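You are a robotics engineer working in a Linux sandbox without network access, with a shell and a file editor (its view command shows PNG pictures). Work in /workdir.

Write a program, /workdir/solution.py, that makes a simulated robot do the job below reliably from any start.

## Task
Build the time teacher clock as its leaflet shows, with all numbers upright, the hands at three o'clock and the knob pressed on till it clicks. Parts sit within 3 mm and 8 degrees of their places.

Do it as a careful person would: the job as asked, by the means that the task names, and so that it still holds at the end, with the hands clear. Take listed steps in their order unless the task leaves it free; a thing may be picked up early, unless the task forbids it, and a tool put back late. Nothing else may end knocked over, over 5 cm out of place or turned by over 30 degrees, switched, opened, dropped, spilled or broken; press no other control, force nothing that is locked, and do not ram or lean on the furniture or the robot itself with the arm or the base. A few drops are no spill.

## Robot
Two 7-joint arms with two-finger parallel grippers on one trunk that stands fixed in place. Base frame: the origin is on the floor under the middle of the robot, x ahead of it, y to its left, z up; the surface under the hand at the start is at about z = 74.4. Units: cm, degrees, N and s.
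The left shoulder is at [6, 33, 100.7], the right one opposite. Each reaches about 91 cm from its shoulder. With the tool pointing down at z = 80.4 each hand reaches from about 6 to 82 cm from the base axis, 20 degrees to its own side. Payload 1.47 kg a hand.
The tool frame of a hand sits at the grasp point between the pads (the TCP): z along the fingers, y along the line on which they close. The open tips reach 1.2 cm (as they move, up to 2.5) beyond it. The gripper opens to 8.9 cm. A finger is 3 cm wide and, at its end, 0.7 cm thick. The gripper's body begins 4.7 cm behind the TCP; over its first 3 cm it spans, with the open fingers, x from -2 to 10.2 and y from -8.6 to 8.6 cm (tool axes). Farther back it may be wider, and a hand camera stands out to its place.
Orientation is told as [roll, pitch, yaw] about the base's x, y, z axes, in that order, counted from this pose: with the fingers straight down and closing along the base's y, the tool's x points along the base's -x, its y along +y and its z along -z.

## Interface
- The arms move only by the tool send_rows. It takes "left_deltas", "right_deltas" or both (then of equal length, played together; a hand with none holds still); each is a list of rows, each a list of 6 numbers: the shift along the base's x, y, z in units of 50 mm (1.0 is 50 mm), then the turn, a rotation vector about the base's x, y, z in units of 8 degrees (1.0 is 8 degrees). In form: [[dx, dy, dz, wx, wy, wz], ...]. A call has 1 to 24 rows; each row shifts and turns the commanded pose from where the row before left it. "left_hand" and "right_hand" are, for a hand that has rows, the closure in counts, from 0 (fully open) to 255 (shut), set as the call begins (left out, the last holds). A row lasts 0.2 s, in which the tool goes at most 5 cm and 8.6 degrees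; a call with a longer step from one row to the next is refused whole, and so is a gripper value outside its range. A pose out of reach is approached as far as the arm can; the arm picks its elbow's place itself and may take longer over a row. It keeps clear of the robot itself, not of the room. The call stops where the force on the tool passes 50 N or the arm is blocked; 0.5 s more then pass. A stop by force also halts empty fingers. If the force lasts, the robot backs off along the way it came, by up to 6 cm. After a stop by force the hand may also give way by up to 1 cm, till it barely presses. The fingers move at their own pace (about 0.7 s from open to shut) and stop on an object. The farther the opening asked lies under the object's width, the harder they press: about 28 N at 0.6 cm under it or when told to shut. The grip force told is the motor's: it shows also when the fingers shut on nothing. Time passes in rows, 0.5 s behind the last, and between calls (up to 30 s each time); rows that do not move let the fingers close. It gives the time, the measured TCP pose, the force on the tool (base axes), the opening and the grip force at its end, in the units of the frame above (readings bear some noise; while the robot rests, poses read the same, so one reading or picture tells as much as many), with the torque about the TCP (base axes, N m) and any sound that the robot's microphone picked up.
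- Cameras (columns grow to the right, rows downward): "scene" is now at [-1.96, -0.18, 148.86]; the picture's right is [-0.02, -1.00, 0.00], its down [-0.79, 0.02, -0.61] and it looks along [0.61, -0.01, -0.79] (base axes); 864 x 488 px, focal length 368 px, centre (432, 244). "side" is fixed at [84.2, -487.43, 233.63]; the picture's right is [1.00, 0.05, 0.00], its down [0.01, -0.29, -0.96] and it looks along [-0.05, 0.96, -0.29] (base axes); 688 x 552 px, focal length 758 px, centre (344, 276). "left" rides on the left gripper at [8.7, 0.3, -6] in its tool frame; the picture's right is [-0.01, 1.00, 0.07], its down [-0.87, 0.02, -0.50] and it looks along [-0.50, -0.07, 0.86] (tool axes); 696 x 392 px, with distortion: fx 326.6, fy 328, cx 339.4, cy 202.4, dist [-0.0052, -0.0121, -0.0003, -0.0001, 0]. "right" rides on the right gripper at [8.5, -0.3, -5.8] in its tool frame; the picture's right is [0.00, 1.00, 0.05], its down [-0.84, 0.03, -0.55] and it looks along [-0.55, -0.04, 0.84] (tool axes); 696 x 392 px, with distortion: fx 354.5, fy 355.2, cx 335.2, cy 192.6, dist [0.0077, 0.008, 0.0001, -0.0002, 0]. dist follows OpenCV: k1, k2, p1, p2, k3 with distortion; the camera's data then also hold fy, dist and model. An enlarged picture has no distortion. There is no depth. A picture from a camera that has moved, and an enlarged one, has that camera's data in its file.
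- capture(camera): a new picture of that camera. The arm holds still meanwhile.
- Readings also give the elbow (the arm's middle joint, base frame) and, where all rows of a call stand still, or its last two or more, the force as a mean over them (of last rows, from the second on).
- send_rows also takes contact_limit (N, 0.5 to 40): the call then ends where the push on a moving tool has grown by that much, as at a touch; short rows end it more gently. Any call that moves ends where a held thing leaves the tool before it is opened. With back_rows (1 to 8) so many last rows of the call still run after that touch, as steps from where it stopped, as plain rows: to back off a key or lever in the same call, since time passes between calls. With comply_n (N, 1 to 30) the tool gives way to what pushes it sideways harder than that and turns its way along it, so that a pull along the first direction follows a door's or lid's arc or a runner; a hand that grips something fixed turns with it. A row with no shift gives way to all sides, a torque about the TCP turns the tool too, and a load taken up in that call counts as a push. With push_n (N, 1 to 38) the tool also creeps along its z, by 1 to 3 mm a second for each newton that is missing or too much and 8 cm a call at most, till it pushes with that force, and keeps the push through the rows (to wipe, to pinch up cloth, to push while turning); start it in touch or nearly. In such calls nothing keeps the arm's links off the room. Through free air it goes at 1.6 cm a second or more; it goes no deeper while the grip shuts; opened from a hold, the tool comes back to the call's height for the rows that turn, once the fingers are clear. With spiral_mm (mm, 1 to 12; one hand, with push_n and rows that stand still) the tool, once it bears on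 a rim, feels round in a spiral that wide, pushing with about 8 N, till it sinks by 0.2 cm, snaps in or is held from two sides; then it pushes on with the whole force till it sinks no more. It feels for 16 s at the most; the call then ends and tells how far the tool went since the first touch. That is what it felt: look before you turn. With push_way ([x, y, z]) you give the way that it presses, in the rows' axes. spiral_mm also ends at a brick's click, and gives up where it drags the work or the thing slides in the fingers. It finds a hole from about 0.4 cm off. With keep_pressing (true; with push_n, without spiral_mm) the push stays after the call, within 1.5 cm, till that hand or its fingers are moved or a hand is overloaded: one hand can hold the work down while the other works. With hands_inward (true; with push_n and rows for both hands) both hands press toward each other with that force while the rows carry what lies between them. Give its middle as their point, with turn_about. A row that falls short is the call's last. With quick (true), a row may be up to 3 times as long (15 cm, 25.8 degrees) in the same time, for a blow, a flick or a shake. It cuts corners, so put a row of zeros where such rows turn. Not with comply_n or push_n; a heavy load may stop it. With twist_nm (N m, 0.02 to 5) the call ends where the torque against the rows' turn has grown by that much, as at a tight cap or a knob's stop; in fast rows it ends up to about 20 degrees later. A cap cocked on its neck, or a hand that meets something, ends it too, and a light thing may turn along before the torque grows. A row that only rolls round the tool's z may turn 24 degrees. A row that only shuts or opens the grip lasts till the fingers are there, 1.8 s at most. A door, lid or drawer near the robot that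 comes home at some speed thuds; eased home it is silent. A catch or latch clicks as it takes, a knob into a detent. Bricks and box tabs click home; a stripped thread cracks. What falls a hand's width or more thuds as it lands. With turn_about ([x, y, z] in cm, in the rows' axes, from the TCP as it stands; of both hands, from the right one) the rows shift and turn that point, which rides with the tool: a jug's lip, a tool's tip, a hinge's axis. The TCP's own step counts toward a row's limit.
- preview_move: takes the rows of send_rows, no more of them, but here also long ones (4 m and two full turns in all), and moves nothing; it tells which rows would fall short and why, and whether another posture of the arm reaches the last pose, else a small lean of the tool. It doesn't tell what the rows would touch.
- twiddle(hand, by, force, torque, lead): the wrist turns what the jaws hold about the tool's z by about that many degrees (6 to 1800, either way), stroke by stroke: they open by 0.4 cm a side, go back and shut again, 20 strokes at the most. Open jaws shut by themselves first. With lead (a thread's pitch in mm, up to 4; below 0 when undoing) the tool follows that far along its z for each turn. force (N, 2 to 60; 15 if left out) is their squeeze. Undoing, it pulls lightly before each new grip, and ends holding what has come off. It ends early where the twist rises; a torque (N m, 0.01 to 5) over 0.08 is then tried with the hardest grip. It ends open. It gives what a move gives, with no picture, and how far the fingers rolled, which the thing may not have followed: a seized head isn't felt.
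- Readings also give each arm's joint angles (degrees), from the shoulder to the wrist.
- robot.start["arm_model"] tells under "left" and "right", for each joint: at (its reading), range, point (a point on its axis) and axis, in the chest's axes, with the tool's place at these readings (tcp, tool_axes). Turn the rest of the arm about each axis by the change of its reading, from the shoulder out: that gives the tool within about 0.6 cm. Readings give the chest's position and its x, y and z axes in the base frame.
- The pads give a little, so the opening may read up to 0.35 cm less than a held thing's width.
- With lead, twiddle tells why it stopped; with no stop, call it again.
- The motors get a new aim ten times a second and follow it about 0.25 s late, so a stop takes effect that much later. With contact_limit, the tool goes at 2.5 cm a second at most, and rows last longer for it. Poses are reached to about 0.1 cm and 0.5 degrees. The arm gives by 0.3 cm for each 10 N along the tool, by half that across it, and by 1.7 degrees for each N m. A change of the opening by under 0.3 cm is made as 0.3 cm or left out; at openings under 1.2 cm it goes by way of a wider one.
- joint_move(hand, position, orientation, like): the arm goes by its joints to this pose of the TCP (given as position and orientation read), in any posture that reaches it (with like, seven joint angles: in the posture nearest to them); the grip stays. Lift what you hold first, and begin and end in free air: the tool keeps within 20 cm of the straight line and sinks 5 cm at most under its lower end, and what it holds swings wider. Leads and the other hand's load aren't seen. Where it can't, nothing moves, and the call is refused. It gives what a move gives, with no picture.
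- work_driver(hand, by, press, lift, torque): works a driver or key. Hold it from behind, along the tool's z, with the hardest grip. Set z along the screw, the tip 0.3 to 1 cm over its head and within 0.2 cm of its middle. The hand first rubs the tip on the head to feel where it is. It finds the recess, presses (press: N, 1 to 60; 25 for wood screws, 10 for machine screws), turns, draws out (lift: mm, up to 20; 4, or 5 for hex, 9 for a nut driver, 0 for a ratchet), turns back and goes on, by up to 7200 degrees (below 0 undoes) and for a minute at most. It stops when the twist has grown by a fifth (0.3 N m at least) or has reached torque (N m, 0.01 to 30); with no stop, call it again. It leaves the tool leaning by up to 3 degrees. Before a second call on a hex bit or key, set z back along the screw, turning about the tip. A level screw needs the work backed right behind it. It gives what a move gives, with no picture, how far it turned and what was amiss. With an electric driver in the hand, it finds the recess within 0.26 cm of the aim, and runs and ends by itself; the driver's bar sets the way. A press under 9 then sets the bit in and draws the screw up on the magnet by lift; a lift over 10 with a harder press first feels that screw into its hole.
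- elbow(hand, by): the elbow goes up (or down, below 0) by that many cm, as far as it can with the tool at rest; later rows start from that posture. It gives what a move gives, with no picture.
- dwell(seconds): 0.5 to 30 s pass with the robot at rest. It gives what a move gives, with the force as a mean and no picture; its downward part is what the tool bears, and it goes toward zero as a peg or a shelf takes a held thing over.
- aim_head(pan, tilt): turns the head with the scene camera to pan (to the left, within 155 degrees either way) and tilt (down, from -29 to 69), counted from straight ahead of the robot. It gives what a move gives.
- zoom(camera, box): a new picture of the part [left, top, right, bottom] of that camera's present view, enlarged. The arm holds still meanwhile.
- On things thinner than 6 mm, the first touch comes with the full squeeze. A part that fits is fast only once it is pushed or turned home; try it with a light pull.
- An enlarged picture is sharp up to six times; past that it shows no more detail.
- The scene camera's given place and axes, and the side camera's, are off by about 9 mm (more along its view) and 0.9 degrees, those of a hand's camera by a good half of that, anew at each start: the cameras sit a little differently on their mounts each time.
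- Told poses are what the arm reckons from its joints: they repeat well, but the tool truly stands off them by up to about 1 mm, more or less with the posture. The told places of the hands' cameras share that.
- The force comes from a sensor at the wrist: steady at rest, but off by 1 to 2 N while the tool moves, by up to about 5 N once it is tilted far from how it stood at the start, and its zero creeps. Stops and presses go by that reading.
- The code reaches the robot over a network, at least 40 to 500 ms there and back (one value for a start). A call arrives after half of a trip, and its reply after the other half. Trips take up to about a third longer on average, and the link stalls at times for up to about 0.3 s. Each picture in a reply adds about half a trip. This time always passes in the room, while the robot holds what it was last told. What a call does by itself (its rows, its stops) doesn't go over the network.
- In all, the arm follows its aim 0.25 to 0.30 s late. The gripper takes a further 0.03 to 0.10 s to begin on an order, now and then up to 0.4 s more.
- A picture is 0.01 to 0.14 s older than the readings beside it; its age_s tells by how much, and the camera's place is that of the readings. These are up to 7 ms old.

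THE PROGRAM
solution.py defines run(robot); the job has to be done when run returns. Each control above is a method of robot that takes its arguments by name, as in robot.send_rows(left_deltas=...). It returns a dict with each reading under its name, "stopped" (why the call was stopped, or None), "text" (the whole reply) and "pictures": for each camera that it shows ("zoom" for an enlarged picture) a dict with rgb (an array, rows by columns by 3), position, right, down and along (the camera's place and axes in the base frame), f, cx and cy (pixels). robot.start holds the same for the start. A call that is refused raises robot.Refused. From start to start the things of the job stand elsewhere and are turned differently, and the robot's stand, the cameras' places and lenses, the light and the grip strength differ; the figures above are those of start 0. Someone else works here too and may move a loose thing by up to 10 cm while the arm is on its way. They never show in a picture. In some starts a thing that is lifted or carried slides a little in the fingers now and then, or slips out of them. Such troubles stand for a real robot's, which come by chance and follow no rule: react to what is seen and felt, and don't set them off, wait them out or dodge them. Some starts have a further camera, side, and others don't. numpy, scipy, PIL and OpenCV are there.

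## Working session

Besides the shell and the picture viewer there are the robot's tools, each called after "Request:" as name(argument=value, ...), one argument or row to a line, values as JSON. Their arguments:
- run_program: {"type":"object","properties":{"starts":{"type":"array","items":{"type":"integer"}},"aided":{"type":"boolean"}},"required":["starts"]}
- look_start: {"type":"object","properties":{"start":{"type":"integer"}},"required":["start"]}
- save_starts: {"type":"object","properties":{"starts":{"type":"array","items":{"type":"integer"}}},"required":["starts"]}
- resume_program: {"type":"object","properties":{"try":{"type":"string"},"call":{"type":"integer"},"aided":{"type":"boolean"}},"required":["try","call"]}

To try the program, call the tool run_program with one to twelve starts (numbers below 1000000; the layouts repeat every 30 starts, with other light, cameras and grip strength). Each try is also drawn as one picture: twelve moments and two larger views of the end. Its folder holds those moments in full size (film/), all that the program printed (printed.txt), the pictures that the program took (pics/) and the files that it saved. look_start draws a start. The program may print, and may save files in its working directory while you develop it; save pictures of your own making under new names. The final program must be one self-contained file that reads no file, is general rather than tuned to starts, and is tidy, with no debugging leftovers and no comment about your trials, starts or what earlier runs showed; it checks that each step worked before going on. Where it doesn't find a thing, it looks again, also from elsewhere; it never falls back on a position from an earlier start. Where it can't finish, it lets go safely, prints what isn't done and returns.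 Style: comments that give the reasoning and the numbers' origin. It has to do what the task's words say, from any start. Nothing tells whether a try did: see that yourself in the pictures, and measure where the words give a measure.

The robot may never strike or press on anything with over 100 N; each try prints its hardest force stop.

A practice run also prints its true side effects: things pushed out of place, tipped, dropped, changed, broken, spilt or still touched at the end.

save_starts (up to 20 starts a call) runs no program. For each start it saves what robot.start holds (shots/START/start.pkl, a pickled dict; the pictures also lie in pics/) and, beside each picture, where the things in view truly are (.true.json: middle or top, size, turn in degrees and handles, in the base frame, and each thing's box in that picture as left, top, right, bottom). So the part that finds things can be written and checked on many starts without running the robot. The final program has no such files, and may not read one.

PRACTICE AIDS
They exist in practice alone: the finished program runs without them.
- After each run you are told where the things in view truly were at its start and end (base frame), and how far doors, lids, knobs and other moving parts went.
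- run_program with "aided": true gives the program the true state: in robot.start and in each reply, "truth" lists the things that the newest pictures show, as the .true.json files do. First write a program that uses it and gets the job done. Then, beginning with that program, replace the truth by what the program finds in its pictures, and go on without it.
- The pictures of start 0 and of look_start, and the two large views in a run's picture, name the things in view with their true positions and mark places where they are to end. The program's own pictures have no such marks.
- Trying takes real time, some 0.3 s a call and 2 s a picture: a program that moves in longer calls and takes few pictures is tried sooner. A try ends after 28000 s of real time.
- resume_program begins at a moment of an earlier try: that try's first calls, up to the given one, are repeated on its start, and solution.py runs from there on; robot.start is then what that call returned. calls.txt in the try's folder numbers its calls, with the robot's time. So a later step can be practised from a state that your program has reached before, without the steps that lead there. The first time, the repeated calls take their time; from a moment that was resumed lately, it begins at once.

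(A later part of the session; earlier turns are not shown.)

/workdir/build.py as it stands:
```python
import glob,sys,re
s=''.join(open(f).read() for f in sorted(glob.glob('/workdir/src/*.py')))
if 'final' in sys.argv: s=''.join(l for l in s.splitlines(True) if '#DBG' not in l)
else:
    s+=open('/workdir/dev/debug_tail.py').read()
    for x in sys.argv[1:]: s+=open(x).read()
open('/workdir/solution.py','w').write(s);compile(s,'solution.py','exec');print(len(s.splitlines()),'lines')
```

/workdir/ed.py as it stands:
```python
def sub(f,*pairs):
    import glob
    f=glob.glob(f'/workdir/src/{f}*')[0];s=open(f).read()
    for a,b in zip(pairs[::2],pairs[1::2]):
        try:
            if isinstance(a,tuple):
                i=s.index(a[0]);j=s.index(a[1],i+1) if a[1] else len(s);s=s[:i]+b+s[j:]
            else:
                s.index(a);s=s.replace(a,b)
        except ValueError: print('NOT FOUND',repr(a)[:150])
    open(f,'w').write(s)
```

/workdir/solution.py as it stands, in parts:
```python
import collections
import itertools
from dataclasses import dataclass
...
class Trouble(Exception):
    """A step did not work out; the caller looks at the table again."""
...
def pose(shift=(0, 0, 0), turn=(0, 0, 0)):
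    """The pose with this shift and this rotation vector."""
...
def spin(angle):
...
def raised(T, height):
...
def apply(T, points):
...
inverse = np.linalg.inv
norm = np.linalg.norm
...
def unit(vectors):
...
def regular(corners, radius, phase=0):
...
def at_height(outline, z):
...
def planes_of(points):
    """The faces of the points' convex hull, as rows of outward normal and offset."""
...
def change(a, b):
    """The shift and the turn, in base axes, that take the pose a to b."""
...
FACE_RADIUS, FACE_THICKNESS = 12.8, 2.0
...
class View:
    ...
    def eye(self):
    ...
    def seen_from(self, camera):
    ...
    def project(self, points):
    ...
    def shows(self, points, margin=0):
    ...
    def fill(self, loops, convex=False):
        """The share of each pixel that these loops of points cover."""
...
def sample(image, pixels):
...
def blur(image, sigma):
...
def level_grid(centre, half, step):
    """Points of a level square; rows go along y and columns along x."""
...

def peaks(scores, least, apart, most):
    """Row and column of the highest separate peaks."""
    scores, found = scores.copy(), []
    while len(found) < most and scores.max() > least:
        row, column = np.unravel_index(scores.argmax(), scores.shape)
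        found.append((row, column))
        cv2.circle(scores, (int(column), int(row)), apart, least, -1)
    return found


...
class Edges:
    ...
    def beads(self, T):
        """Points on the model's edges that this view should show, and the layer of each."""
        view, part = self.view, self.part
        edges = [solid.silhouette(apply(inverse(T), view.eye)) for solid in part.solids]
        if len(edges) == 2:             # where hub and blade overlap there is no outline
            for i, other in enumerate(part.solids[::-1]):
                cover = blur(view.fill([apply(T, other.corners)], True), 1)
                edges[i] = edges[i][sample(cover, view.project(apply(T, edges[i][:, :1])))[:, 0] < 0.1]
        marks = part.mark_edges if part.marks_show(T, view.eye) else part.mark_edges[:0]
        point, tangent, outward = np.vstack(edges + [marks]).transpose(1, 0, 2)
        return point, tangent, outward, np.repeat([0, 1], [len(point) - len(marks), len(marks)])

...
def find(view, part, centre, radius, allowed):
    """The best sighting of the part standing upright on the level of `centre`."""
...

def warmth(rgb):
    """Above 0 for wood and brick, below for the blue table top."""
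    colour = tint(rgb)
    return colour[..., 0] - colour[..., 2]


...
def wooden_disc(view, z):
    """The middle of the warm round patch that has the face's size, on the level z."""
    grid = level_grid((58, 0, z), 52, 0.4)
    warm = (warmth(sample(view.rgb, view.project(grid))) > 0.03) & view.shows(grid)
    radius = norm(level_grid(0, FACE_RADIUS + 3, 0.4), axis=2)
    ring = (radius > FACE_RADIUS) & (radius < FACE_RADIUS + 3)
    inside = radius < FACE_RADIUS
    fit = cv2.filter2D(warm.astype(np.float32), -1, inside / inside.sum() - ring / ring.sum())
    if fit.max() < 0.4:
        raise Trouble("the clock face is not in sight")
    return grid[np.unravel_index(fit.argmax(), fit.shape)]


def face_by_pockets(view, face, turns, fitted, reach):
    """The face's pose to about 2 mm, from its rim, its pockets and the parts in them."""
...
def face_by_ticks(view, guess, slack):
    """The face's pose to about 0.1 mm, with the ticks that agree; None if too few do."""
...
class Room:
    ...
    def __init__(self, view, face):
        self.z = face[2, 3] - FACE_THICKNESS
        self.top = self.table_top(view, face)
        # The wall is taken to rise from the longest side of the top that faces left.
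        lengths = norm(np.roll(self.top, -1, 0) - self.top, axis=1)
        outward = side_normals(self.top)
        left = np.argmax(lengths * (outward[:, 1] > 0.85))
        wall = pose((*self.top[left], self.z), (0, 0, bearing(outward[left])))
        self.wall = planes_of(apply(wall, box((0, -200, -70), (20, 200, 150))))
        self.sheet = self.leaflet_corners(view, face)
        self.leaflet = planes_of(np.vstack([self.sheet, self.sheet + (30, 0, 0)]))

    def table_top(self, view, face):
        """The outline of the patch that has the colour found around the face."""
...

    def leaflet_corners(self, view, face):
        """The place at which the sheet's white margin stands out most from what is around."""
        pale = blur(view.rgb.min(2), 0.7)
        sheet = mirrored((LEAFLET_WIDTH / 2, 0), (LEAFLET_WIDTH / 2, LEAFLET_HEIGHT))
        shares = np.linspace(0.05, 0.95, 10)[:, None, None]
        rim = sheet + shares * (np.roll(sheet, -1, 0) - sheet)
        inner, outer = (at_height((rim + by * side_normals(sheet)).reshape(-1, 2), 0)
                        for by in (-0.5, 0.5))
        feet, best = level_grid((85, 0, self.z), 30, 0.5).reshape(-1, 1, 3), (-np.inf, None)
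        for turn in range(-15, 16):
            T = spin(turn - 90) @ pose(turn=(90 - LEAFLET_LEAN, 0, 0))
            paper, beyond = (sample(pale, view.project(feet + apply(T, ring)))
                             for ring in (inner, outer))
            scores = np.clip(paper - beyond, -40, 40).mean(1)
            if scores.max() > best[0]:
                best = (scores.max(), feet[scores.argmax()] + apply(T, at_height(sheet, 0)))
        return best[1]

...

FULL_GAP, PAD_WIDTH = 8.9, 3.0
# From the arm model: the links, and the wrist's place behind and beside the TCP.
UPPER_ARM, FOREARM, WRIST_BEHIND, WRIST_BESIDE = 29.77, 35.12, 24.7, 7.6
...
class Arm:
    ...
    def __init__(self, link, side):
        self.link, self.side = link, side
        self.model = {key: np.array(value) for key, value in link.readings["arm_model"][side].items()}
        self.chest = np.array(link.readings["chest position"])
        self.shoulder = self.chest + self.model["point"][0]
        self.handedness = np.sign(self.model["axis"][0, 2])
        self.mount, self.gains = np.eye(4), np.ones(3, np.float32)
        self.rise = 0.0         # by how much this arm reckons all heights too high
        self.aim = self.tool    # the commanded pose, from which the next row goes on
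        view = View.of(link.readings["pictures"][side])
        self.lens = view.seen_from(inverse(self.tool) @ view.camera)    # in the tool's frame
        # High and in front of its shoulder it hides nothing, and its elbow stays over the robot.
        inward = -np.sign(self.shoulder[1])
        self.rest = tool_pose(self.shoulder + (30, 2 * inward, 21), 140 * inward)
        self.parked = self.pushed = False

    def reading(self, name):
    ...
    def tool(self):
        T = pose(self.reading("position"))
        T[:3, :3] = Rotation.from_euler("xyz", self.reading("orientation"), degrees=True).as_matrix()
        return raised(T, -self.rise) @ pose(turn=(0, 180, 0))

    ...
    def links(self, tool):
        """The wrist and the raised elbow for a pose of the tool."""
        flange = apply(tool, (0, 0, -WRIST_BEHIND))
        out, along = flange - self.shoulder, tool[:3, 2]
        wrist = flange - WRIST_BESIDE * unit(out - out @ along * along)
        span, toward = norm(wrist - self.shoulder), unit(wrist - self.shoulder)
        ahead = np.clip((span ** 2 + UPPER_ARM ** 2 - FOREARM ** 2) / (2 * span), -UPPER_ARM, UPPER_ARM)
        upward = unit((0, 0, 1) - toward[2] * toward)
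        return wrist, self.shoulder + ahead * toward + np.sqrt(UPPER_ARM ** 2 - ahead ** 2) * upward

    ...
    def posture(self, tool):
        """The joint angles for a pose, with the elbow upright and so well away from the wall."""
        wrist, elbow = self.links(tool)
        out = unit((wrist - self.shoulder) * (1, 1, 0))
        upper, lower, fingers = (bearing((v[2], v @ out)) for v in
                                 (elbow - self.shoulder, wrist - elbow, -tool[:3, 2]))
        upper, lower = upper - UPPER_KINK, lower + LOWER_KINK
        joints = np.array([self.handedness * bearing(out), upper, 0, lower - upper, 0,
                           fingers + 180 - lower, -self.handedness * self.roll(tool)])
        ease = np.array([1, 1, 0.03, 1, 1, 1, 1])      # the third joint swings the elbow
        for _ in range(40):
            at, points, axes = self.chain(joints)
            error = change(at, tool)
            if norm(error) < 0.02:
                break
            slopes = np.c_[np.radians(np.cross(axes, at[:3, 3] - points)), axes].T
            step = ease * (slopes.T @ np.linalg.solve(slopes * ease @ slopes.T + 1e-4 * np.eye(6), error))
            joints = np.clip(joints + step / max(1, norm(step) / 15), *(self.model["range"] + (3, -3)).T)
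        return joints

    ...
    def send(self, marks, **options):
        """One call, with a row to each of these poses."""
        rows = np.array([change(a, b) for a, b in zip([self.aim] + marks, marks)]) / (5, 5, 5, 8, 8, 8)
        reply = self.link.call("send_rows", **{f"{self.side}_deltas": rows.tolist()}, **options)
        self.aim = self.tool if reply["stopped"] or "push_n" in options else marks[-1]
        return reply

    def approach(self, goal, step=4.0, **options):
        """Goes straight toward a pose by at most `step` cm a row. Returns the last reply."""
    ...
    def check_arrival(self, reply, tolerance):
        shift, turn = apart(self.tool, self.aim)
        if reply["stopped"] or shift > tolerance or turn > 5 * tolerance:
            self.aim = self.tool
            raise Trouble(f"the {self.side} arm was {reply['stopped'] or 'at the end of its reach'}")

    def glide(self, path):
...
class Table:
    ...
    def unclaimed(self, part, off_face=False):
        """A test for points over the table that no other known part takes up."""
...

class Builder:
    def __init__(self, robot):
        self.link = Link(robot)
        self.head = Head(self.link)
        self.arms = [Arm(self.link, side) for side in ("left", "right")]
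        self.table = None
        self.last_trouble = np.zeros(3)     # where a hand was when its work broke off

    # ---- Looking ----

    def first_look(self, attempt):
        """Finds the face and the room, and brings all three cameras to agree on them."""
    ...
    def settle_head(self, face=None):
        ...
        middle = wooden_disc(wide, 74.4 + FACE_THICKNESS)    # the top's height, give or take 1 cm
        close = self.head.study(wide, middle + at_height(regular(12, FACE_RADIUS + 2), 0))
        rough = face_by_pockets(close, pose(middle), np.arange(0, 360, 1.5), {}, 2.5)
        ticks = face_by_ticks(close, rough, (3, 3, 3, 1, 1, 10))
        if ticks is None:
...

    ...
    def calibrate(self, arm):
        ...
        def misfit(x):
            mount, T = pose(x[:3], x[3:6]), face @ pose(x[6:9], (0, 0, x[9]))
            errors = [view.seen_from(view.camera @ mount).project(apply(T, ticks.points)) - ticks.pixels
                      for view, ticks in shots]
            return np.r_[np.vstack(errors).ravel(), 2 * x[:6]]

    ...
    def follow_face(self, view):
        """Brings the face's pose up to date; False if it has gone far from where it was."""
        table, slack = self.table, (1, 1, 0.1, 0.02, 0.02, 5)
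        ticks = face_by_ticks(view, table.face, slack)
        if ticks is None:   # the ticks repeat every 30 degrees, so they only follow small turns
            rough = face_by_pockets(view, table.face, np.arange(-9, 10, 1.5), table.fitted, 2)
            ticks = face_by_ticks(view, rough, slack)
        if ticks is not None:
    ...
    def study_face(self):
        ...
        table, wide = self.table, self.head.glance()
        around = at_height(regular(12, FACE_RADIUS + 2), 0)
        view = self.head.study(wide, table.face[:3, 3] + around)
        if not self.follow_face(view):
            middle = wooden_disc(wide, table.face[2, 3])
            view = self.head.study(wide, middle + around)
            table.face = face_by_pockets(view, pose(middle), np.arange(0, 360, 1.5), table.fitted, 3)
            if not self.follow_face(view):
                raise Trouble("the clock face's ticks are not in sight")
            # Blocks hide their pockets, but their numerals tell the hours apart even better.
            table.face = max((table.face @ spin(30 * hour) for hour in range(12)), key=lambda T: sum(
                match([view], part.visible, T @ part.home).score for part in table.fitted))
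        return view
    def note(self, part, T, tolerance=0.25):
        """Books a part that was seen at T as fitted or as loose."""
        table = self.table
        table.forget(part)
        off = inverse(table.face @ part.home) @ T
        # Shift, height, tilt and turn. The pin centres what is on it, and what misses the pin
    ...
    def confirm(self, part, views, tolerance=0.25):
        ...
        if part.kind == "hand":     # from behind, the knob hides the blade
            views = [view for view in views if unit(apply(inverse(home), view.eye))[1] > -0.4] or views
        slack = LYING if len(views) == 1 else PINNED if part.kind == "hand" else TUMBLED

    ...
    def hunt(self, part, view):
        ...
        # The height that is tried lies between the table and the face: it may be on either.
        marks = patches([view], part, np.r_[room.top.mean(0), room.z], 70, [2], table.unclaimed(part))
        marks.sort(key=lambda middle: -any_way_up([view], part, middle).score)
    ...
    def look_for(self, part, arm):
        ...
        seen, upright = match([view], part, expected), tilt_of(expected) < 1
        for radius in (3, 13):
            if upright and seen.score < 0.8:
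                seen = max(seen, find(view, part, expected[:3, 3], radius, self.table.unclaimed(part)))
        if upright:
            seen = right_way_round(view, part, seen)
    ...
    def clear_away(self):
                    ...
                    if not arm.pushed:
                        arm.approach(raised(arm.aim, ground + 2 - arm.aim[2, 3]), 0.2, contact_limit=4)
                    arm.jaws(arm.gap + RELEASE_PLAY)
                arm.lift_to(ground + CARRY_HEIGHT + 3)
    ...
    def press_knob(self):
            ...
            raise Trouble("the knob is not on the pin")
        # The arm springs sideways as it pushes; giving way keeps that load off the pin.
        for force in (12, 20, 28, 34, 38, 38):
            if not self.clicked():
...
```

View /workdir/runs/029_start48/wide.png

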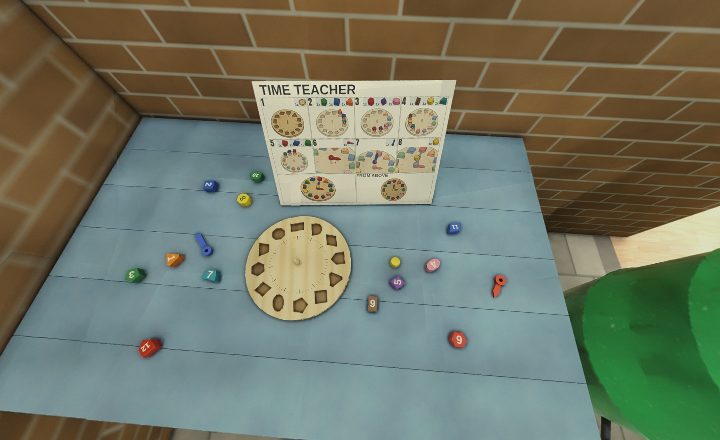

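```bash
cd /workdir; cat > /tmp/e.py <<'EOF'
from ed import sub
sub('10','''import collections
''','''"""Builds the time teacher clock as its leaflet shows.

The twelve number blocks go upright into their pockets, from 1 to 12. Then the short hand goes onto
the pin toward the 3, the long one toward the 12, and the knob is pressed on till it clicks.

A pocket has only 0.5 mm of play and a 1.2 mm chamfer, while the cameras' told places are off by
5 mm and more. So all cameras are first calibrated on the ticks that are printed on the face. Each
part is then found by fitting its outline and numeral to the pictures, looked at again before it is
gripped, and seen together with the ticks just before it is lowered in by feel.

Every step is checked by sight, touch or sound. Whatever goes wrong raises Trouble: the hands then
set down what they hold, the whole table is looked at anew, and the work goes on from what is seen.
"""

import collections
''')
sub('30','''                cover = blur(view.fill([apply(T, other.corners)], True), 1)
                edges[i] = edges[i][sample(cover, view.project(apply(T, edges[i][:, :1])))[:, 0] < 0.1]
''','''                cover = blur(view.fill([apply(T, other.corners)], True), 1)
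                pixels = view.project(apply(T, edges[i][:, :1]))
                edges[i] = edges[i][sample(cover, pixels)[:, 0] < 0.1]
''',
'def peaks(scores, least, apart, most):','def peaks(scores, least, spacing, most):',
'int(row)), apart, least, -1)','int(row)), spacing, least, -1)')
sub('40','self.leaflet_corners(view, face)','self.leaflet_corners(view)','def leaflet_corners(self, view, face)','def leaflet_corners(self, view)',
'''    grid = level_grid((58, 0, z), 52, 0.4)
''','''    grid = level_grid((58, 0, z), 52, 0.4)      # from the shoulders to well past the arms' reach
''',
'''        self.top = self.table_top(view, face)
''','''        self.top = self.table_top(view, face)
        self.middle = np.r_[self.top.mean(0), self.z]
''',
'''        self.sheet = self.leaflet_corners(view)
        self.leaflet = planes_of(np.vstack([self.sheet, self.sheet + (30, 0, 0)]))
''','''        sheet = self.leaflet_corners(view)
        self.leaflet = planes_of(np.vstack([sheet, sheet + (30, 0, 0)]))    # and all that it hides
''')
sub('50','''        self.model = {key: np.array(value) for key, value in link.readings["arm_model"][side].items()}
''','''        model = link.readings["arm_model"][side]
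        self.model = {key: np.array(value) for key, value in model.items()}
''',
'''        T = pose(self.reading("position"))
        T[:3, :3] = Rotation.from_euler("xyz", self.reading("orientation"), degrees=True).as_matrix()
''','''        turn = Rotation.from_euler("xyz", self.reading("orientation"), degrees=True)
        T = pose(self.reading("position"), turn.as_rotvec(degrees=True))
''',
'''        ahead = np.clip((span ** 2 + UPPER_ARM ** 2 - FOREARM ** 2) / (2 * span), -UPPER_ARM, UPPER_ARM)
        upward = unit((0, 0, 1) - toward[2] * toward)
''','''        ahead = (span ** 2 + UPPER_ARM ** 2 - FOREARM ** 2) / (2 * span)
        ahead, upward = np.clip(ahead, -UPPER_ARM, UPPER_ARM), unit((0, 0, 1) - toward[2] * toward)
''',
'''            step = ease * (slopes.T @ np.linalg.solve(slopes * ease @ slopes.T + 1e-4 * np.eye(6), error))
            joints = np.clip(joints + step / max(1, norm(step) / 15), *(self.model["range"] + (3, -3)).T)
''','''            damped = slopes * ease @ slopes.T + 1e-4 * np.eye(6)
            step = ease * (slopes.T @ np.linalg.solve(damped, error))
            joints = np.clip(joints + step / max(1, norm(step) / 15), least, most)
''',
'''the third joint swings the elbow
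''','''the third joint swings the elbow
        least, most = (self.model["range"] + (3, -3)).T
''',
'''        rows = np.array([change(a, b) for a, b in zip([self.aim] + marks, marks)]) / (5, 5, 5, 8, 8, 8)
''','''        rows = np.array([change(a, b) for a, b in zip([self.aim] + marks, marks)]) / ROW_UNITS
''',
'''FULL_GAP, PAD_WIDTH = 8.9, 3.0
''','''FULL_GAP, PAD_WIDTH, ROW_UNITS = 8.9, 3.0, (5, 5, 5, 8, 8, 8)   # from the robot's description
''',
'''            raise Trouble(f"the {self.side} arm was {reply['stopped'] or 'at the end of its reach'}")
''','''            state = reply["stopped"] or "at the end of its reach"
            raise Trouble(f"the {self.side} arm was {state}")
''')
sub('70','''            errors = [view.seen_from(view.camera @ mount).project(apply(T, ticks.points)) - ticks.pixels
                      for view, ticks in shots]
''','''            errors = [view.seen_from(view.camera @ mount).project(apply(T, ticks.points))
                      - ticks.pixels for view, ticks in shots]
''',
'''            table.face = face_by_pockets(view, pose(middle), np.arange(0, 360, 1.5), table.fitted, 3)
''','''            table.face = face_by_pockets(view, pose(middle), ALL_TURNS, table.fitted, 3)
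''','pose(middle), np.arange(0, 360, 1.5), {}, 2.5)','pose(middle), ALL_TURNS, {}, 2.5)',
'''            table.face = max((table.face @ spin(30 * hour) for hour in range(12)), key=lambda T: sum(
''','''            choice = [table.face @ spin(30 * hour) for hour in range(12)]
            table.face = max(choice, key=lambda T: sum(
''',
'''            views = [view for view in views if unit(apply(inverse(home), view.eye))[1] > -0.4] or views
''','''            clear = [view for view in views if unit(apply(inverse(home), view.eye))[1] > -0.4]
            views = clear or views
''',
'np.r_[room.top.mean(0), room.z], 70','room.middle, TABLE_RADIUS',
'''        for radius in (3, 13):
            if upright and seen.score < 0.8:
                seen = max(seen, find(view, part, expected[:3, 3], radius, self.table.unclaimed(part)))
''','''        unclaimed = self.table.unclaimed(part)
        for radius in (3, 13):                  # someone may have moved it by 10 cm
            if upright and seen.score < 0.8:
                seen = max(seen, find(view, part, expected[:3, 3], radius, unclaimed))
''',
'''                        arm.approach(raised(arm.aim, ground + 2 - arm.aim[2, 3]), 0.2, contact_limit=4)
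''','''                        down = raised(arm.aim, ground + 2 - arm.aim[2, 3])
                        arm.approach(down, 0.2, contact_limit=4)
''',
'(3, 3, 3, 1, 1, 10)','UNCALIBRATED',
'''        table, slack = self.table, (1, 1, 0.1, 0.02, 0.02, 5)
        ticks = face_by_ticks(view, table.face, slack)
''','''        table = self.table
        ticks = face_by_ticks(view, table.face, CALIBRATED)
''','face_by_ticks(view, rough, slack)','face_by_ticks(view, rough, CALIBRATED)',
'''        around = at_height(regular(12, FACE_RADIUS + 2), 0)
''','','table.face[:3, 3] + around','table.face[:3, 3] + AROUND_FACE','middle + around)','middle + AROUND_FACE)',
'middle + at_height(regular(12, FACE_RADIUS + 2), 0))','middle + AROUND_FACE)',
'''        # The arm springs sideways as it pushes; giving way keeps that load off the pin.
''','''        # A push fit takes 5 to 35 N. The arm springs sideways as it pushes; giving way keeps that
        # load off the pin.
''',
'''class Builder:
''','''class Builder:
    """Looks, handles the parts and goes through the leaflet's steps."""

''')
sub('40','''def warmth(rgb):''','''ALL_TURNS = np.arange(0, 360, 1.5)      # a step moves the ticks by 2 mm, within their search
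AROUND_FACE = at_height(regular(12, FACE_RADIUS + 2), 0)
TABLE_RADIUS = 70
# How far the face may seem to be shifted and turned, as standard deviations.
UNCALIBRATED, CALIBRATED = (3, 3, 3, 1, 1, 10), (1, 1, 0.1, 0.02, 0.02, 5)


def warmth(rgb):''')
EOF
PYTHONPATH=. python3 /tmp/e.py; python3 - <<'EOF'
import glob,re
fs=sorted(glob.glob('/workdir/src/*.py'))
for f in fs:
    s=open(f).read()
    if '20_' in f: continue
    s=s.strip('\n')+('\n' if f==fs[-1] else '\n\n\n')
    open(f,'w').write(s)
EOF
python3 build.py final; awk 'length>100{print FNR": "$0}' solution.py; python3 - <<'EOF'
import re
s=open('/workdir/solution.py').read()
print(len(re.findall(r'\n\n\n\n',s)), re.findall(r'[^\n]\n\n(?:def|class) .*',s), re.findall(r' +\n',s))
EOF
grep -n -i "start\b\|trial\|\brun\b\|runs\|practice\|tried\|test\b\|debug" solution.py; grep -n "#" solution.py | grep -v "# ---" | wc -l
```

```text
2103 lines
0 ['-\n\ndef pose(shift=(0, 0, 0), turn=(0, 0, 0)):', '-\n\nclass View:', '-\n\nclass Link:', '-\n\nclass Builder:'] []
593:    start = inverse(frame) @ guess
596:        return frame @ pose(x[:3], x[3:]) @ start
664:    """An 8 looks almost the same upside down, so a block is tried both ways."""
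890:        self.robot, self.readings, self.sounds = robot, dict(robot.start), ""
1295:        # After a failure the costs are shaken, so that the same hold is not tried again and again.
1310:        """A test for points over the table that no other known part takes up."""
1315:        def test(points):
1320:        return test
1711:        # The height that is tried lies between the table and the face: it may be on either.
2090:def run(robot):
111
```

```bash
cd /workdir; rm -rf src_v7; cp -r src src_v7; cp solution.py data/final_v7.py
```

```text
(no output)
```

Request:
run_program(
  starts=[20,21,22,23,24,25,26,27,28,29],
)

```text
start 20: the program ran to its end; ended at 924 s after 552 calls; force stops 0; side effects: none; picture: runs/031_start20/film.png
truly, at the start (base frame, cm): wooden clock face middle [64.0, -4.0, 77.1], turned -81.0 degrees; number one block middle [65.2, 28.1, 75.6], turned 84.0 degrees; number two block middle [71.7, -33.5, 75.6], turned -144.0 degrees; number three block middle [78.6, -27.2, 75.6], turned 118.0 degrees; number four block middle [58.6, -32.3, 75.6], turned -93.0 degrees; number five block middle [60.9, 12.2, 75.6], turned 52.0 degrees; number six block middle [56.7, 24.0, 75.6], turned -22.0 degrees; number seven block middle [47.2, -28.5, 75.6], turned -107.0 degrees; number eight block middle [70.7, 14.0, 75.6], turned -58.0 degrees; number nine block middle [42.9, 2.9, 75.6], turned -6.0 degrees; number ten block middle [70.5, -26.5, 75.6], turned -56.0 degrees; number eleven block middle [77.2, -41.1, 75.6], turned 6.0 degrees; number twelve block middle [74.3, 27.0, 75.6], turned -37.0 degrees; short clock hand middle [48.8, 30.1, 75.0], turned 32.0 degrees; long clock hand middle [48.7, -35.8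, 75.0], turned 125.0 degrees; centre knob middle [39.1, 25.0, 75.5], turned -82.0 degrees
truly, at the end (base frame, cm): wooden clock face middle [64.0, -4.0, 77.1], turned -81.0 degrees; number one block middle [73.3, -7.5, 76.8], turned -82.0 degrees; number two block middle [70.1, -11.6, 76.8], turned -81.0 degrees; number three block middle [65.6, -13.7, 76.8], turned -82.0 degrees; number four block middle [60.3, -13.1, 76.8], turned -81.0 degrees; number five block middle [56.3, -10.1, 76.8], turned -82.0 degrees; number six block middle [54.3, -5.5, 76.8], turned -82.0 degrees; number seven block middle [54.8, -0.5, 76.8], turned -81.0 degrees; number eight block middle [57.9, 3.6, 76.8], turned -82.0 degrees; number nine block middle [62.5, 5.7, 76.8], turned -81.0 degrees; number ten block middle [67.6, 5.1, 76.8], turned -81.0 degrees; number eleven block middle [71.7, 2.0, 76.8], turned -81.0 degrees; number twelve block middle [73.5, -2.6, 76.8], turned -83.0 degrees; short clock hand middle [64.3, -5.7, 77.0], turned -171.0 degrees; long clock hand middle [66.7, -3.6, 78.0], turned -81.0 degrees; centre knob middle [64.0, -4.0, 79.5], turned 123.0 degrees
The clock is built: all parts are seen in their places and the knob has clicked.

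start 21: the program ran to its end; ended at 1017 s after 658 calls; force stops 0; side effects: none; picture: runs/031_start21/film.png
truly, at the start (base frame, cm): wooden clock face middle [56.6, -7.2, 77.2], turned 5.0 degrees; number one block middle [55.3, 15.8, 75.7], turned 155.0 degrees; number two block middle [49.8, -33.9, 75.7], turned -92.0 degrees; number three block middle [45.6, 25.3, 75.7], turned -97.0 degrees; number four block middle [78.5, 26.7, 75.7], turned -158.0 degrees; number five block middle [41.6, 16.1, 75.7], turned 134.0 degrees; number six block middle [82.0, -31.2, 75.7], turned 127.0 degrees; number seven block middle [73.5, -34.6, 75.7], turned 174.0 degrees; number eight block middle [83.5, 22.9, 75.7], turned 36.0 degrees; number nine block middle [61.3, -50.4, 75.7], turned -132.0 degrees; number ten block middle [69.9, 14.4, 75.7], turned 113.0 degrees; number eleven block middle [59.0, 26.1, 75.7], turned 145.0 degrees; number twelve block middle [54.8, -30.1, 75.7], turned -171.0 degrees; short clock hand middle [59.1, -41.6, 75.1], turned -19.0 degrees; long clock hand middle [57.1, 41.6, 75.1], turned 18.0 degrees; centre knob middle [44.0, -42.1, 75.5], turned -120.0 degrees
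truly, at the end (base frame, cm): wooden clock face middle [56.6, -7.2, 77.2], turned 5.0 degrees; number one block middle [60.8, 1.9, 76.9], turned 5.0 degrees; number two block middle [64.7, -1.5, 76.9], turned 5.0 degrees; number three block middle [66.4, -6.1, 76.9], turned 6.0 degrees; number four block middle [65.5, -11.3, 76.9], turned 5.0 degrees; number five block middle [62.2, -15.1, 76.9], turned 5.0 degrees; number six block middle [57.5, -17.0, 76.9], turned 5.0 degrees; number seven block middle [52.5, -16.1, 76.9], turned 5.0 degrees; number eight block middle [48.7, -12.8, 76.9], turned 5.0 degrees; number nine block middle [46.9, -8.0, 76.9], turned 5.0 degrees; number ten block middle [47.7, -3.1, 76.9], turned 5.0 degrees; number eleven block middle [51.0, 0.8, 76.9], turned 5.0 degrees; number twelve block middle [55.8, 2.4, 76.9], turned 5.0 degrees; short clock hand middle [58.4, -7.0, 77.1], turned -86.0 degrees; long clock hand middle [56.4, -4.4, 78.0], turned 4.0 degrees; centre knob middle [56.6, -7.2, 79.6], turned 120.0 degrees
The clock is built: all parts are seen in their places and the knob has clicked.

start 22: the program ran to its end; ended at 714 s after 460 calls; force stops 0; side effects: none; picture: runs/031_start22/film.png
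truly, at the start (base frame, cm): wooden clock face middle [51.7, -0.4, 76.9], turned 60.0 degrees; number one block middle [58.1, -31.1, 75.4], turned 21.0 degrees; number two block middle [51.4, 28.1, 75.4], turned 42.0 degrees; number three block middle [80.1, 32.5, 75.4], turned 72.0 degrees; number four block middle [73.8, 4.0, 75.4], turned -88.0 degrees; number five block middle [74.2, -39.7, 75.4], turned 16.0 degrees; number six block middle [50.5, 19.9, 75.4], turned -177.0 degrees; number seven block middle [69.6, 18.1, 75.4], turned -101.0 degrees; number eight block middle [64.1, -24.9, 75.4], turned -24.0 degrees; number nine block middle [45.5, 36.0, 75.4], turned 77.0 degrees; number ten block middle [75.5, -15.4, 75.4], turned 98.0 degrees; number eleven block middle [39.6, 21.7, 75.4], turned 151.0 degrees; number twelve block middle [70.5, -30.6, 75.4], turned -79.0 degrees; short clock hand middle [33.2, -22.8, 74.8], turned -21.0 degrees; long clock hand middle [62.2, 21.2, 74.8], turned 40.0 degrees; centre knob middle [55.8, -43.3, 75.2], turned -11.0 degrees
truly, at the end (base frame, cm): wooden clock face middle [51.7, -0.4, 76.9], turned 60.0 degrees; number one block middle [46.6, 8.2, 76.6], turned 61.0 degrees; number two block middle [51.7, 9.4, 76.6], turned 60.0 degrees; number three block middle [56.5, 8.1, 76.6], turned 60.0 degrees; number four block middle [60.3, 4.5, 76.6], turned 60.0 degrees; number five block middle [61.5, -0.3, 76.6], turned 61.0 degrees; number six block middle [60.2, -5.2, 76.6], turned 61.0 degrees; number seven block middle [56.7, -8.9, 76.6], turned 60.0 degrees; number eight block middle [51.8, -10.2, 76.6], turned 61.0 degrees; number nine block middle [46.9, -8.9, 76.6], turned 60.0 degrees; number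 ten block middle [43.2, -5.4, 76.6], turned 60.0 degrees; number eleven block middle [41.9, -0.4, 76.6], turned 61.0 degrees; number twelve block middle [43.4, 4.3, 76.6], turned 60.0 degrees; short clock hand middle [52.6, 1.0, 76.8], turned -30.0 degrees; long clock hand middle [49.3, 1.0, 77.7], turned 60.0 degrees; centre knob middle [51.7, -0.4, 79.3], turned 35.0 degrees
The clock is built: all parts are seen in their places and the knob has clicked.

start 23: the program ran to its end; ended at 681 s after 461 calls; force stops 0; side effects: none; picture: runs/031_start23/film.png
truly, at the start (base frame, cm): wooden clock face middle [48.2, -7.9, 76.0], turned -6.0 degrees; number one block middle [49.0, 12.4, 74.5], turned 119.0 degrees; number two block middle [60.6, -48.6, 74.5], turned 106.0 degrees; number three block middle [63.3, 8.4, 74.5], turned 133.0 degrees; number four block middle [64.7, -31.7, 74.5], turned -35.0 degrees; number five block middle [46.0, -31.0, 74.5], turned -49.0 degrees; number six block middle [40.0, 31.7, 74.5], turned -136.0 degrees; number seven block middle [59.0, -33.8, 74.5], turned -8.0 degrees; number eight block middle [48.7, 18.2, 74.5], turned -84.0 degrees; number nine block middle [66.5, -5.8, 74.5], turned 60.0 degrees; number ten block middle [67.9, 19.7, 74.5], turned 159.0 degrees; number eleven block middle [81.9, -26.3, 74.5], turned -41.0 degrees; number twelve block middle [32.6, -23.7, 74.5], turned -146.0 degrees; short clock hand middle [71.0, -21.7, 73.9], turned -58.0 degrees; long clock hand middle [57.5, 33.6, 73.9], turned -85.0 degrees; centre knob middle [58.2, 13.6, 74.3], turned -104.0 degrees
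truly, at the end (base frame, cm): wooden clock face middle [48.1, -7.9, 76.0], turned -6.0 degrees; number one block middle [53.9, 0.2, 75.7], turned -6.0 degrees; number two block middle [57.1, -3.9, 75.7], turned -5.0 degrees; number three block middle [58.0, -8.7, 75.7], turned -7.0 degrees; number four block middle [56.2, -13.6, 75.7], turned -6.0 degrees; number five block middle [52.2, -16.8, 75.7], turned -5.0 degrees; number six block middle [47.1, -17.7, 75.7], turned -6.0 degrees; number seven block middle [42.5, -15.9, 75.7], turned -6.0 degrees; number eight block middle [39.2, -12.0, 75.7], turned -6.0 degrees; number nine block middle [38.5, -6.9, 75.7], turned -5.0 degrees; number ten block middle [40.2, -2.2, 75.7], turned -6.0 degrees; number eleven block middle [44.1, 1.0, 75.7], turned -5.0 degrees; number twelve block middle [49.0, 1.6, 75.7], turned -6.0 degrees; short clock hand middle [49.8, -8.1, 75.9], turned -95.0 degrees; long clock hand middle [48.5, -5.2, 76.8], turned -6.0 degrees; centre knob middle [48.1, -7.9, 78.4], turned -164.0 degrees
The clock is built: all parts are seen in their places and the knob has clicked.

start 24: the program ran to its end; ended at 868 s after 544 calls; force stops 0; side effects: none; picture: runs/031_start24/film.png
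truly, at the start (base frame, cm): wooden clock face middle [70.1, -12.5, 75.7], turned -81.0 degrees; number one block middle [59.9, -35.5, 74.2], turned 19.0 degrees; number two block middle [77.3, -53.3, 74.2], turned 24.0 degrees; number three block middle [58.1, 16.4, 74.2], turned -60.0 degrees; number four block middle [66.0, -31.1, 74.2], turned 124.0 degrees; number five block middle [83.4, 11.7, 74.2], turned 115.0 degrees; number six block middle [48.0, -4.6, 74.2], turned -90.0 degrees; number seven block middle [46.6, -13.2, 74.2], turned 105.0 degrees; number eight block middle [70.0, 13.4, 74.2], turned -41.0 degrees; number nine block middle [90.5, 21.8, 74.2], turned 166.0 degrees; number ten block middle [54.6, -28.5, 74.2], turned -26.0 degrees; number eleven block middle [76.7, 21.4, 74.2], turned 115.0 degrees; number twelve block middle [77.4, -27.1, 74.2], turned 101.0 degrees; short clock hand middle [64.9, 31.1, 73.6], turned 171.0 degrees; long clock hand middle [76.6, -42.2, 73.6], turned 2.0 degrees; centre knob middle [73.4, 17.4, 74.0], turned 78.0 degrees
truly, at the end (base frame, cm): wooden clock face middle [70.2, -12.5, 75.7], turned -80.0 degrees; number one block middle [79.7, -15.9, 75.4], turned -80.0 degrees; number two block middle [76.5, -20.0, 75.4], turned -80.0 degrees; number three block middle [72.1, -22.2, 75.4], turned -80.0 degrees; number four block middle [66.8, -21.6, 75.4], turned -80.0 degrees; number five block middle [62.7, -18.7, 75.4], turned -80.0 degrees; number six block middle [60.5, -14.2, 75.4], turned -80.0 degrees; number seven block middle [61.0, -9.1, 75.4], turned -80.0 degrees; number eight block middle [64.0, -5.0, 75.4], turned -80.0 degrees; number nine block middle [68.6, -2.9, 75.4], turned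 -80.0 degrees; number ten block middle [73.7, -3.3, 75.4], turned -80.0 degrees; number eleven block middle [77.8, -6.2, 75.4], turned -80.0 degrees; number twelve block middle [79.7, -10.9, 75.4], turned -80.0 degrees; short clock hand middle [70.6, -14.2, 75.6], turned -169.0 degrees; long clock hand middle [73.0, -12.1, 76.5], turned -80.0 degrees; centre knob middle [70.2, -12.5, 78.1], turned 73.0 degrees
The clock is built: all parts are seen in their places and the knob has clicked.

start 25: the program ran to its end; ended at 878 s after 476 calls; force stops 0; side effects: none; picture: runs/031_start25/film.png
truly, at the start (base frame, cm): wooden clock face middle [63.7, -3.3, 76.2], turned 15.0 degrees; number one block middle [67.6, 27.6, 74.7], turned -4.0 degrees; number two block middle [42.1, -15.8, 74.7], turned 115.0 degrees; number three block middle [66.5, 20.5, 74.7], turned 9.0 degrees; number four block middle [69.3, -24.2, 74.7], turned -48.0 degrees; number five block middle [58.2, 35.7, 74.7], turned -146.0 degrees; number six block middle [69.1, -47.7, 74.7], turned 103.0 degrees; number seven block middle [48.7, -26.0, 74.7], turned 178.0 degrees; number eight block middle [69.4, 13.5, 74.7], turned -146.0 degrees; number nine block middle [84.1, -28.5, 74.7], turned 169.0 degrees; number ten block middle [77.6, 32.1, 74.7], turned -135.0 degrees; number eleven block middle [43.6, 30.0, 74.7], turned 158.0 degrees; number twelve block middle [57.1, 13.5, 74.7], turned -145.0 degrees; short clock hand middle [50.1, 14.6, 74.1], turned -62.0 degrees; long clock hand middle [53.9, -36.3, 74.1], turned -53.0 degrees; centre knob middle [74.4, -27.7, 74.5], turned 24.0 degrees
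truly, at the end (base frame, cm): wooden clock face middle [63.7, -3.3, 76.2], turned 15.0 degrees; number one block middle [66.1, 6.4, 75.9], turned 15.0 degrees; number two block middle [70.6, 3.7, 75.9], turned 16.0 degrees; number three block middle [73.2, -0.5, 75.9], turned 16.0 degrees; number four block middle [73.3, -5.8, 75.9], turned 15.0 degrees; number five block middle [70.8, -10.2, 75.9], turned 15.0 degrees; number six block middle [66.4, -12.7, 75.9], turned 15.0 degrees; number seven block middle [61.3, -12.7, 75.9], turned 15.0 degrees; number eight block middle [56.9, -10.3, 75.9], turned 15.0 degrees; number nine block middle [54.3, -5.8, 75.9], turned 16.0 degrees; number ten block middle [54.2, -0.8, 75.9], turned 15.0 degrees; number eleven block middle [56.8, 3.6, 75.9], turned 15.0 degrees; number twelve block middle [61.2, 6.0, 75.9], turned 16.0 degrees; short clock hand middle [65.4, -2.8, 76.1], turned -75.0 degrees; long clock hand middle [63.0, -0.6, 77.0], turned 16.0 degrees; centre knob middle [63.7, -3.3, 78.6], turned -19.0 degrees
The clock is built: all parts are seen in their places and the knob has clicked.

start 26: the program ran to its end; ended at 727 s after 492 calls; force stops 0; side effects: none; picture: runs/031_start26/film.png
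truly, at the start (base frame, cm): wooden clock face middle [68.1, -11.1, 76.6], turned -72.0 degrees; number one block middle [81.1, 12.3, 75.1], turned -131.0 degrees; number two block middle [62.7, -40.5, 75.1], turned 146.0 degrees; number three block middle [75.1, 18.6, 75.1], turned 83.0 degrees; number four block middle [70.6, 36.1, 75.1], turned 129.0 degrees; number five block middle [56.5, -47.2, 75.1], turned 50.0 degrees; number six block middle [38.9, -13.1, 75.1], turned 128.0 degrees; number seven block middle [58.7, -33.4, 75.1], turned -134.0 degrees; number eight block middle [43.2, 19.9, 75.1], turned 171.0 degrees; number nine block middle [56.8, 14.0, 75.1], turned -51.0 degrees; number ten block middle [82.5, 18.3, 75.1], turned 41.0 degrees; number eleven block middle [46.3, -42.7, 75.1], turned -112.0 degrees; number twelve block middle [81.4, 31.6, 75.1], turned 129.0 degrees; short clock hand middle [38.7, -18.6, 74.5], turned 71.0 degrees; long clock hand middle [65.3, 26.0, 74.5], turned -96.0 degrees; centre knob middle [53.4, -32.5, 75.0], turned -179.0 degrees
truly, at the end (base frame, cm): wooden clock face middle [68.1, -11.1, 76.6], turned -72.0 degrees; number one block middle [77.9, -13.1, 76.3], turned -73.0 degrees; number two block middle [75.4, -17.6, 76.3], turned -72.0 degrees; number three block middle [71.3, -20.3, 76.3], turned -73.0 degrees; number four block middle [66.0, -20.6, 76.3], turned -73.0 degrees; number five block middle [61.6, -18.4, 76.3], turned -72.0 degrees; number six block middle [58.8, -14.0, 76.3], turned -73.0 degrees; number seven block middle [58.6, -9.0, 76.3], turned -73.0 degrees; number eight block middle [60.9, -4.4, 76.3], turned -73.0 degrees; number nine block middle [65.2, -1.7, 76.3],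 turned -72.0 degrees; number ten block middle [70.3, -1.5, 76.3], turned -71.0 degrees; number eleven block middle [74.8, -3.8, 76.3], turned -72.0 degrees; number twelve block middle [77.3, -8.1, 76.3], turned -72.0 degrees; short clock hand middle [68.7, -12.7, 76.5], turned -162.0 degrees; long clock hand middle [70.8, -10.2, 77.5], turned -72.0 degrees; centre knob middle [68.1, -11.1, 79.1], turned 116.0 degrees
The clock is built: all parts are seen in their places and the knob has clicked.

start 27: the program ran to its end; ended at 696 s after 464 calls; force stops 0; side effects: none; picture: runs/031_start27/film.png
truly, at the start (base frame, cm): wooden clock face middle [71.4, 7.9, 77.1], turned -109.0 degrees; number one block middle [80.7, 27.5, 75.6], turned 104.0 degrees; number two block middle [37.1, 19.2, 75.6], turned -109.0 degrees; number three block middle [69.5, -37.6, 75.6], turned -24.0 degrees; number four block middle [78.1, -11.8, 75.6], turned -172.0 degrees; number five block middle [68.8, 49.9, 75.6], turned -31.0 degrees; number six block middle [45.1, -2.7, 75.6], turned -100.0 degrees; number seven block middle [59.2, -15.6, 75.6], turned -88.0 degrees; number eight block middle [72.6, 24.1, 75.6], turned 143.0 degrees; number nine block middle [63.4, 30.0, 75.6], turned -123.0 degrees; number ten block middle [59.9, 46.4, 75.6], turned 40.0 degrees; number eleven block middle [47.2, 5.1, 75.6], turned 65.0 degrees; number twelve block middle [59.9, 24.5, 75.6], turned 135.0 degrees; short clock hand middle [50.3, -22.8, 75.0], turned 47.0 degrees; long clock hand middle [49.8, 33.2, 75.0], turned 128.0 degrees; centre knob middle [67.4, -33.7, 75.4], turned -44.0 degrees
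truly, at the end (base frame, cm): wooden clock face middle [71.5, 7.9, 77.1], turned -109.0 degrees; number one block middle [78.1, 0.5, 76.8], turned -109.0 degrees; number two block middle [73.4, -1.7, 76.8], turned -109.0 degrees; number three block middle [68.5, -1.5, 76.8], turned -108.0 degrees; number four block middle [64.1, 1.4, 76.8], turned -109.0 degrees; number five block middle [61.9, 6.0, 76.8], turned -109.0 degrees; number six block middle [62.2, 11.1, 76.8], turned -109.0 degrees; number seven block middle [65.1, 15.3, 76.8], turned -109.0 degrees; number eight block middle [69.6, 17.5, 76.8], turned -109.0 degrees; number nine block middle [74.7, 17.2, 76.8], turned -109.0 degrees; number ten block middle [78.9, 14.3, 76.8], turned -108.0 degrees; number eleven block middle [81.2, 9.8, 76.8], turned -109.0 degrees; number twelve block middle [80.5, 4.7, 76.8], turned -109.0 degrees; short clock hand middle [71.0, 6.3, 77.0], turned 162.0 degrees; long clock hand middle [74.1, 7.1, 77.9], turned -108.0 degrees; centre knob middle [71.5, 7.9, 79.5], turned -24.0 degrees
The clock is built: all parts are seen in their places and the knob has clicked.

start 28: the program ran to its end; ended at 423 s after 331 calls; force stops 0; side effects: none; picture: runs/031_start28/film.png
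truly, at the start (base frame, cm): wooden clock face middle [63.3, 5.2, 75.8], turned -69.0 degrees; number one block middle [56.1, -10.3, 74.3], turned -142.0 degrees; number two block middle [48.6, -11.2, 74.3], turned -17.0 degrees; number three block middle [34.8, 3.9, 74.3], turned 71.0 degrees; number four block middle [43.2, 29.2, 74.3], turned -143.0 degrees; number five block middle [68.0, 44.1, 74.3], turned -79.0 degrees; number six block middle [60.4, -18.6, 74.3], turned -33.0 degrees; number seven block middle [42.9, -3.4, 74.3], turned 33.0 degrees; number eight block middle [67.7, -25.1, 74.3], turned 85.0 degrees; number nine block middle [88.4, -26.5, 74.3], turned 15.0 degrees; number ten block middle [60.5, 32.7, 74.3], turned 73.0 degrees; number eleven block middle [85.4, 28.7, 74.3], turned 105.0 degrees; number twelve block middle [67.3, 31.6, 74.3], turned 138.0 degrees; short clock hand middle [45.6, 46.3, 73.7], turned 39.0 degrees; long clock hand middle [48.3, -22.3, 73.7], turned 42.0 degrees; centre knob middle [40.8, 8.7, 74.1], turned -64.0 degrees
truly, at the end (base frame, cm): wooden clock face middle [63.3, 5.2, 75.8], turned -69.0 degrees; number one block middle [73.3, 3.7, 75.5], turned -69.0 degrees; number two block middle [71.0, -1.0, 75.5], turned -69.0 degrees; number three block middle [67.0, -3.9, 75.5], turned -70.0 degrees; number four block middle [61.8, -4.4, 75.5], turned -70.0 degrees; number five block middle [57.1, -2.4, 75.5], turned -69.0 degrees; number six block middle [54.2, 1.8, 75.5], turned -69.0 degrees; number seven block middle [53.7, 6.8, 75.5], turned -70.0 degrees; number eight block middle [55.7, 11.4, 75.5], turned -69.0 degrees; number nine block middle [88.4, -26.5, 74.3], turned 15.0 degrees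; number ten block middle [60.5, 32.7, 74.3], turned 73.0 degrees; number eleven block middle [85.4, 28.7, 74.3], turned 105.0 degrees; number twelve block middle [67.3, 31.6, 74.3], turned 138.0 degrees; short clock hand middle [45.6, 46.3, 73.7], turned 39.0 degrees; long clock hand middle [48.3, -22.3, 73.7], turned 42.0 degrees; centre knob middle [40.8, 8.7, 74.1], turned -64.0 degrees
Not finished: the fingers cannot get at the number 9 block. Not in place: number 9 block, number 10 block, number 11 block, number 12 block, short hand, long hand, centre knob. The knob has not clicked.

start 29: the program ran to its end; ended at 800 s after 460 calls; force stops 0; side effects: none; picture: runs/031_start29/film.png
truly, at the start (base frame, cm): wooden clock face middle [66.6, 11.1, 76.1], turned -70.0 degrees; number one block middle [76.4, 29.7, 74.6], turned -56.0 degrees; number three block middle [45.6, 9.4, 74.6], turned -1.0 degrees; number four block middle [75.3, 36.7, 74.6], turned -120.0 degrees; number five block middle [68.6, 39.4, 74.6], turned -46.0 degrees; number six block middle [67.2, 32.9, 74.6], turned -78.0 degrees; number seven block middle [49.4, -16.4, 74.6], turned 85.0 degrees; number eight block middle [48.3, -4.3, 74.6], turned 18.0 degrees; number nine block middle [63.7, -6.3, 74.6], turned 80.0 degrees; number ten block middle [82.5, 28.0, 74.6], turned -174.0 degrees; number eleven block middle [38.6, -0.8, 74.6], turned 76.0 degrees; number twelve block middle [73.1, -19.1, 74.6], turned 142.0 degrees; short clock hand middle [65.8, 47.5, 74.0], turned 103.0 degrees; long clock hand middle [58.5, -18.1, 74.0], turned 38.0 degrees; centre knob middle [86.7, 36.6, 74.4], turned 20.0 degrees
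truly, at the end (base frame, cm): wooden clock face middle [66.6, 11.1, 76.1], turned -70.0 degrees; number one block middle [76.4, 9.4, 75.8], turned -70.0 degrees; number two block middle [74.1, 4.8, 75.8], turned -70.0 degrees; number three block middle [70.1, 1.9, 75.8], turned -70.0 degrees; number four block middle [64.9, 1.5, 75.8], turned -70.0 degrees; number five block middle [60.3, 3.6, 75.8], turned -70.0 degrees; number six block middle [57.4, 7.7, 75.8], turned -70.0 degrees; number seven block middle [57.0, 12.8, 75.8], turned -70.0 degrees; number eight block middle [59.2, 17.4, 75.8], turned -71.0 degrees; number nine block middle [63.2, 20.2, 75.8], turned -70.0 degrees; number ten block middle [68.3, 20.7, 75.8], turned -70.0 degrees; number eleven block middle [72.9, 18.5, 75.8], turned -70.0 degrees; number twelve block middle [75.7, 14.4, 75.8], turned -70.0 degrees; short clock hand middle [67.2, 9.5, 76.0], turned -160.0 degrees; long clock hand middle [69.2, 12.1, 77.0], turned -69.0 degrees; centre knob middle [66.6, 11.1, 78.5], turned -68.0 degrees
The clock is built: all parts are seen in their places and the knob has clicked.
```

```bash
cd /workdir; ls runs/031_start28/pics | grep scene.png | head -5; f=$(ls runs/031_start28/pics/*scene.png | tail -1); cp $f /tmp/m.png
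```

```text
000_scene.png
005_scene.png
055_scene.png
057_scene.png
059_scene.png
```

View /tmp/m.png

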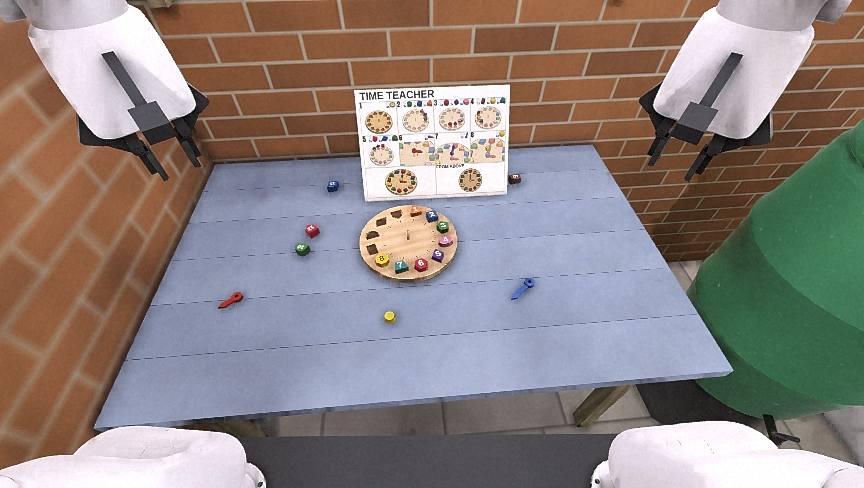

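Request:
save_starts(
  starts=[20,21,22,23,24,25,26,27,28,29],
)

```text
shots/20: start.pkl, pics/000_scene.true.json, pics/000_right.true.json, pics/000_left.true.json, pics/000_side.true.json
shots/21: start.pkl, pics/000_scene.true.json, pics/000_right.true.json, pics/000_left.true.json
shots/22: start.pkl, pics/000_scene.true.json, pics/000_right.true.json, pics/000_left.true.json, pics/000_side.true.json
shots/23: start.pkl, pics/000_scene.true.json, pics/000_right.true.json, pics/000_left.true.json, pics/000_side.true.json
shots/24: start.pkl, pics/000_scene.true.json, pics/000_right.true.json, pics/000_left.true.json, pics/000_side.true.json
shots/25: start.pkl, pics/000_scene.true.json, pics/000_right.true.json, pics/000_left.true.json
shots/26: start.pkl, pics/000_scene.true.json, pics/000_right.true.json, pics/000_left.true.json
shots/27: start.pkl, pics/000_scene.true.json, pics/000_right.true.json, pics/000_left.true.json
shots/28: start.pkl, pics/000_scene.true.json, pics/000_right.true.json, pics/000_left.true.json
shots/29: start.pkl, pics/000_scene.true.json, pics/000_right.true.json, pics/000_left.true.json
```

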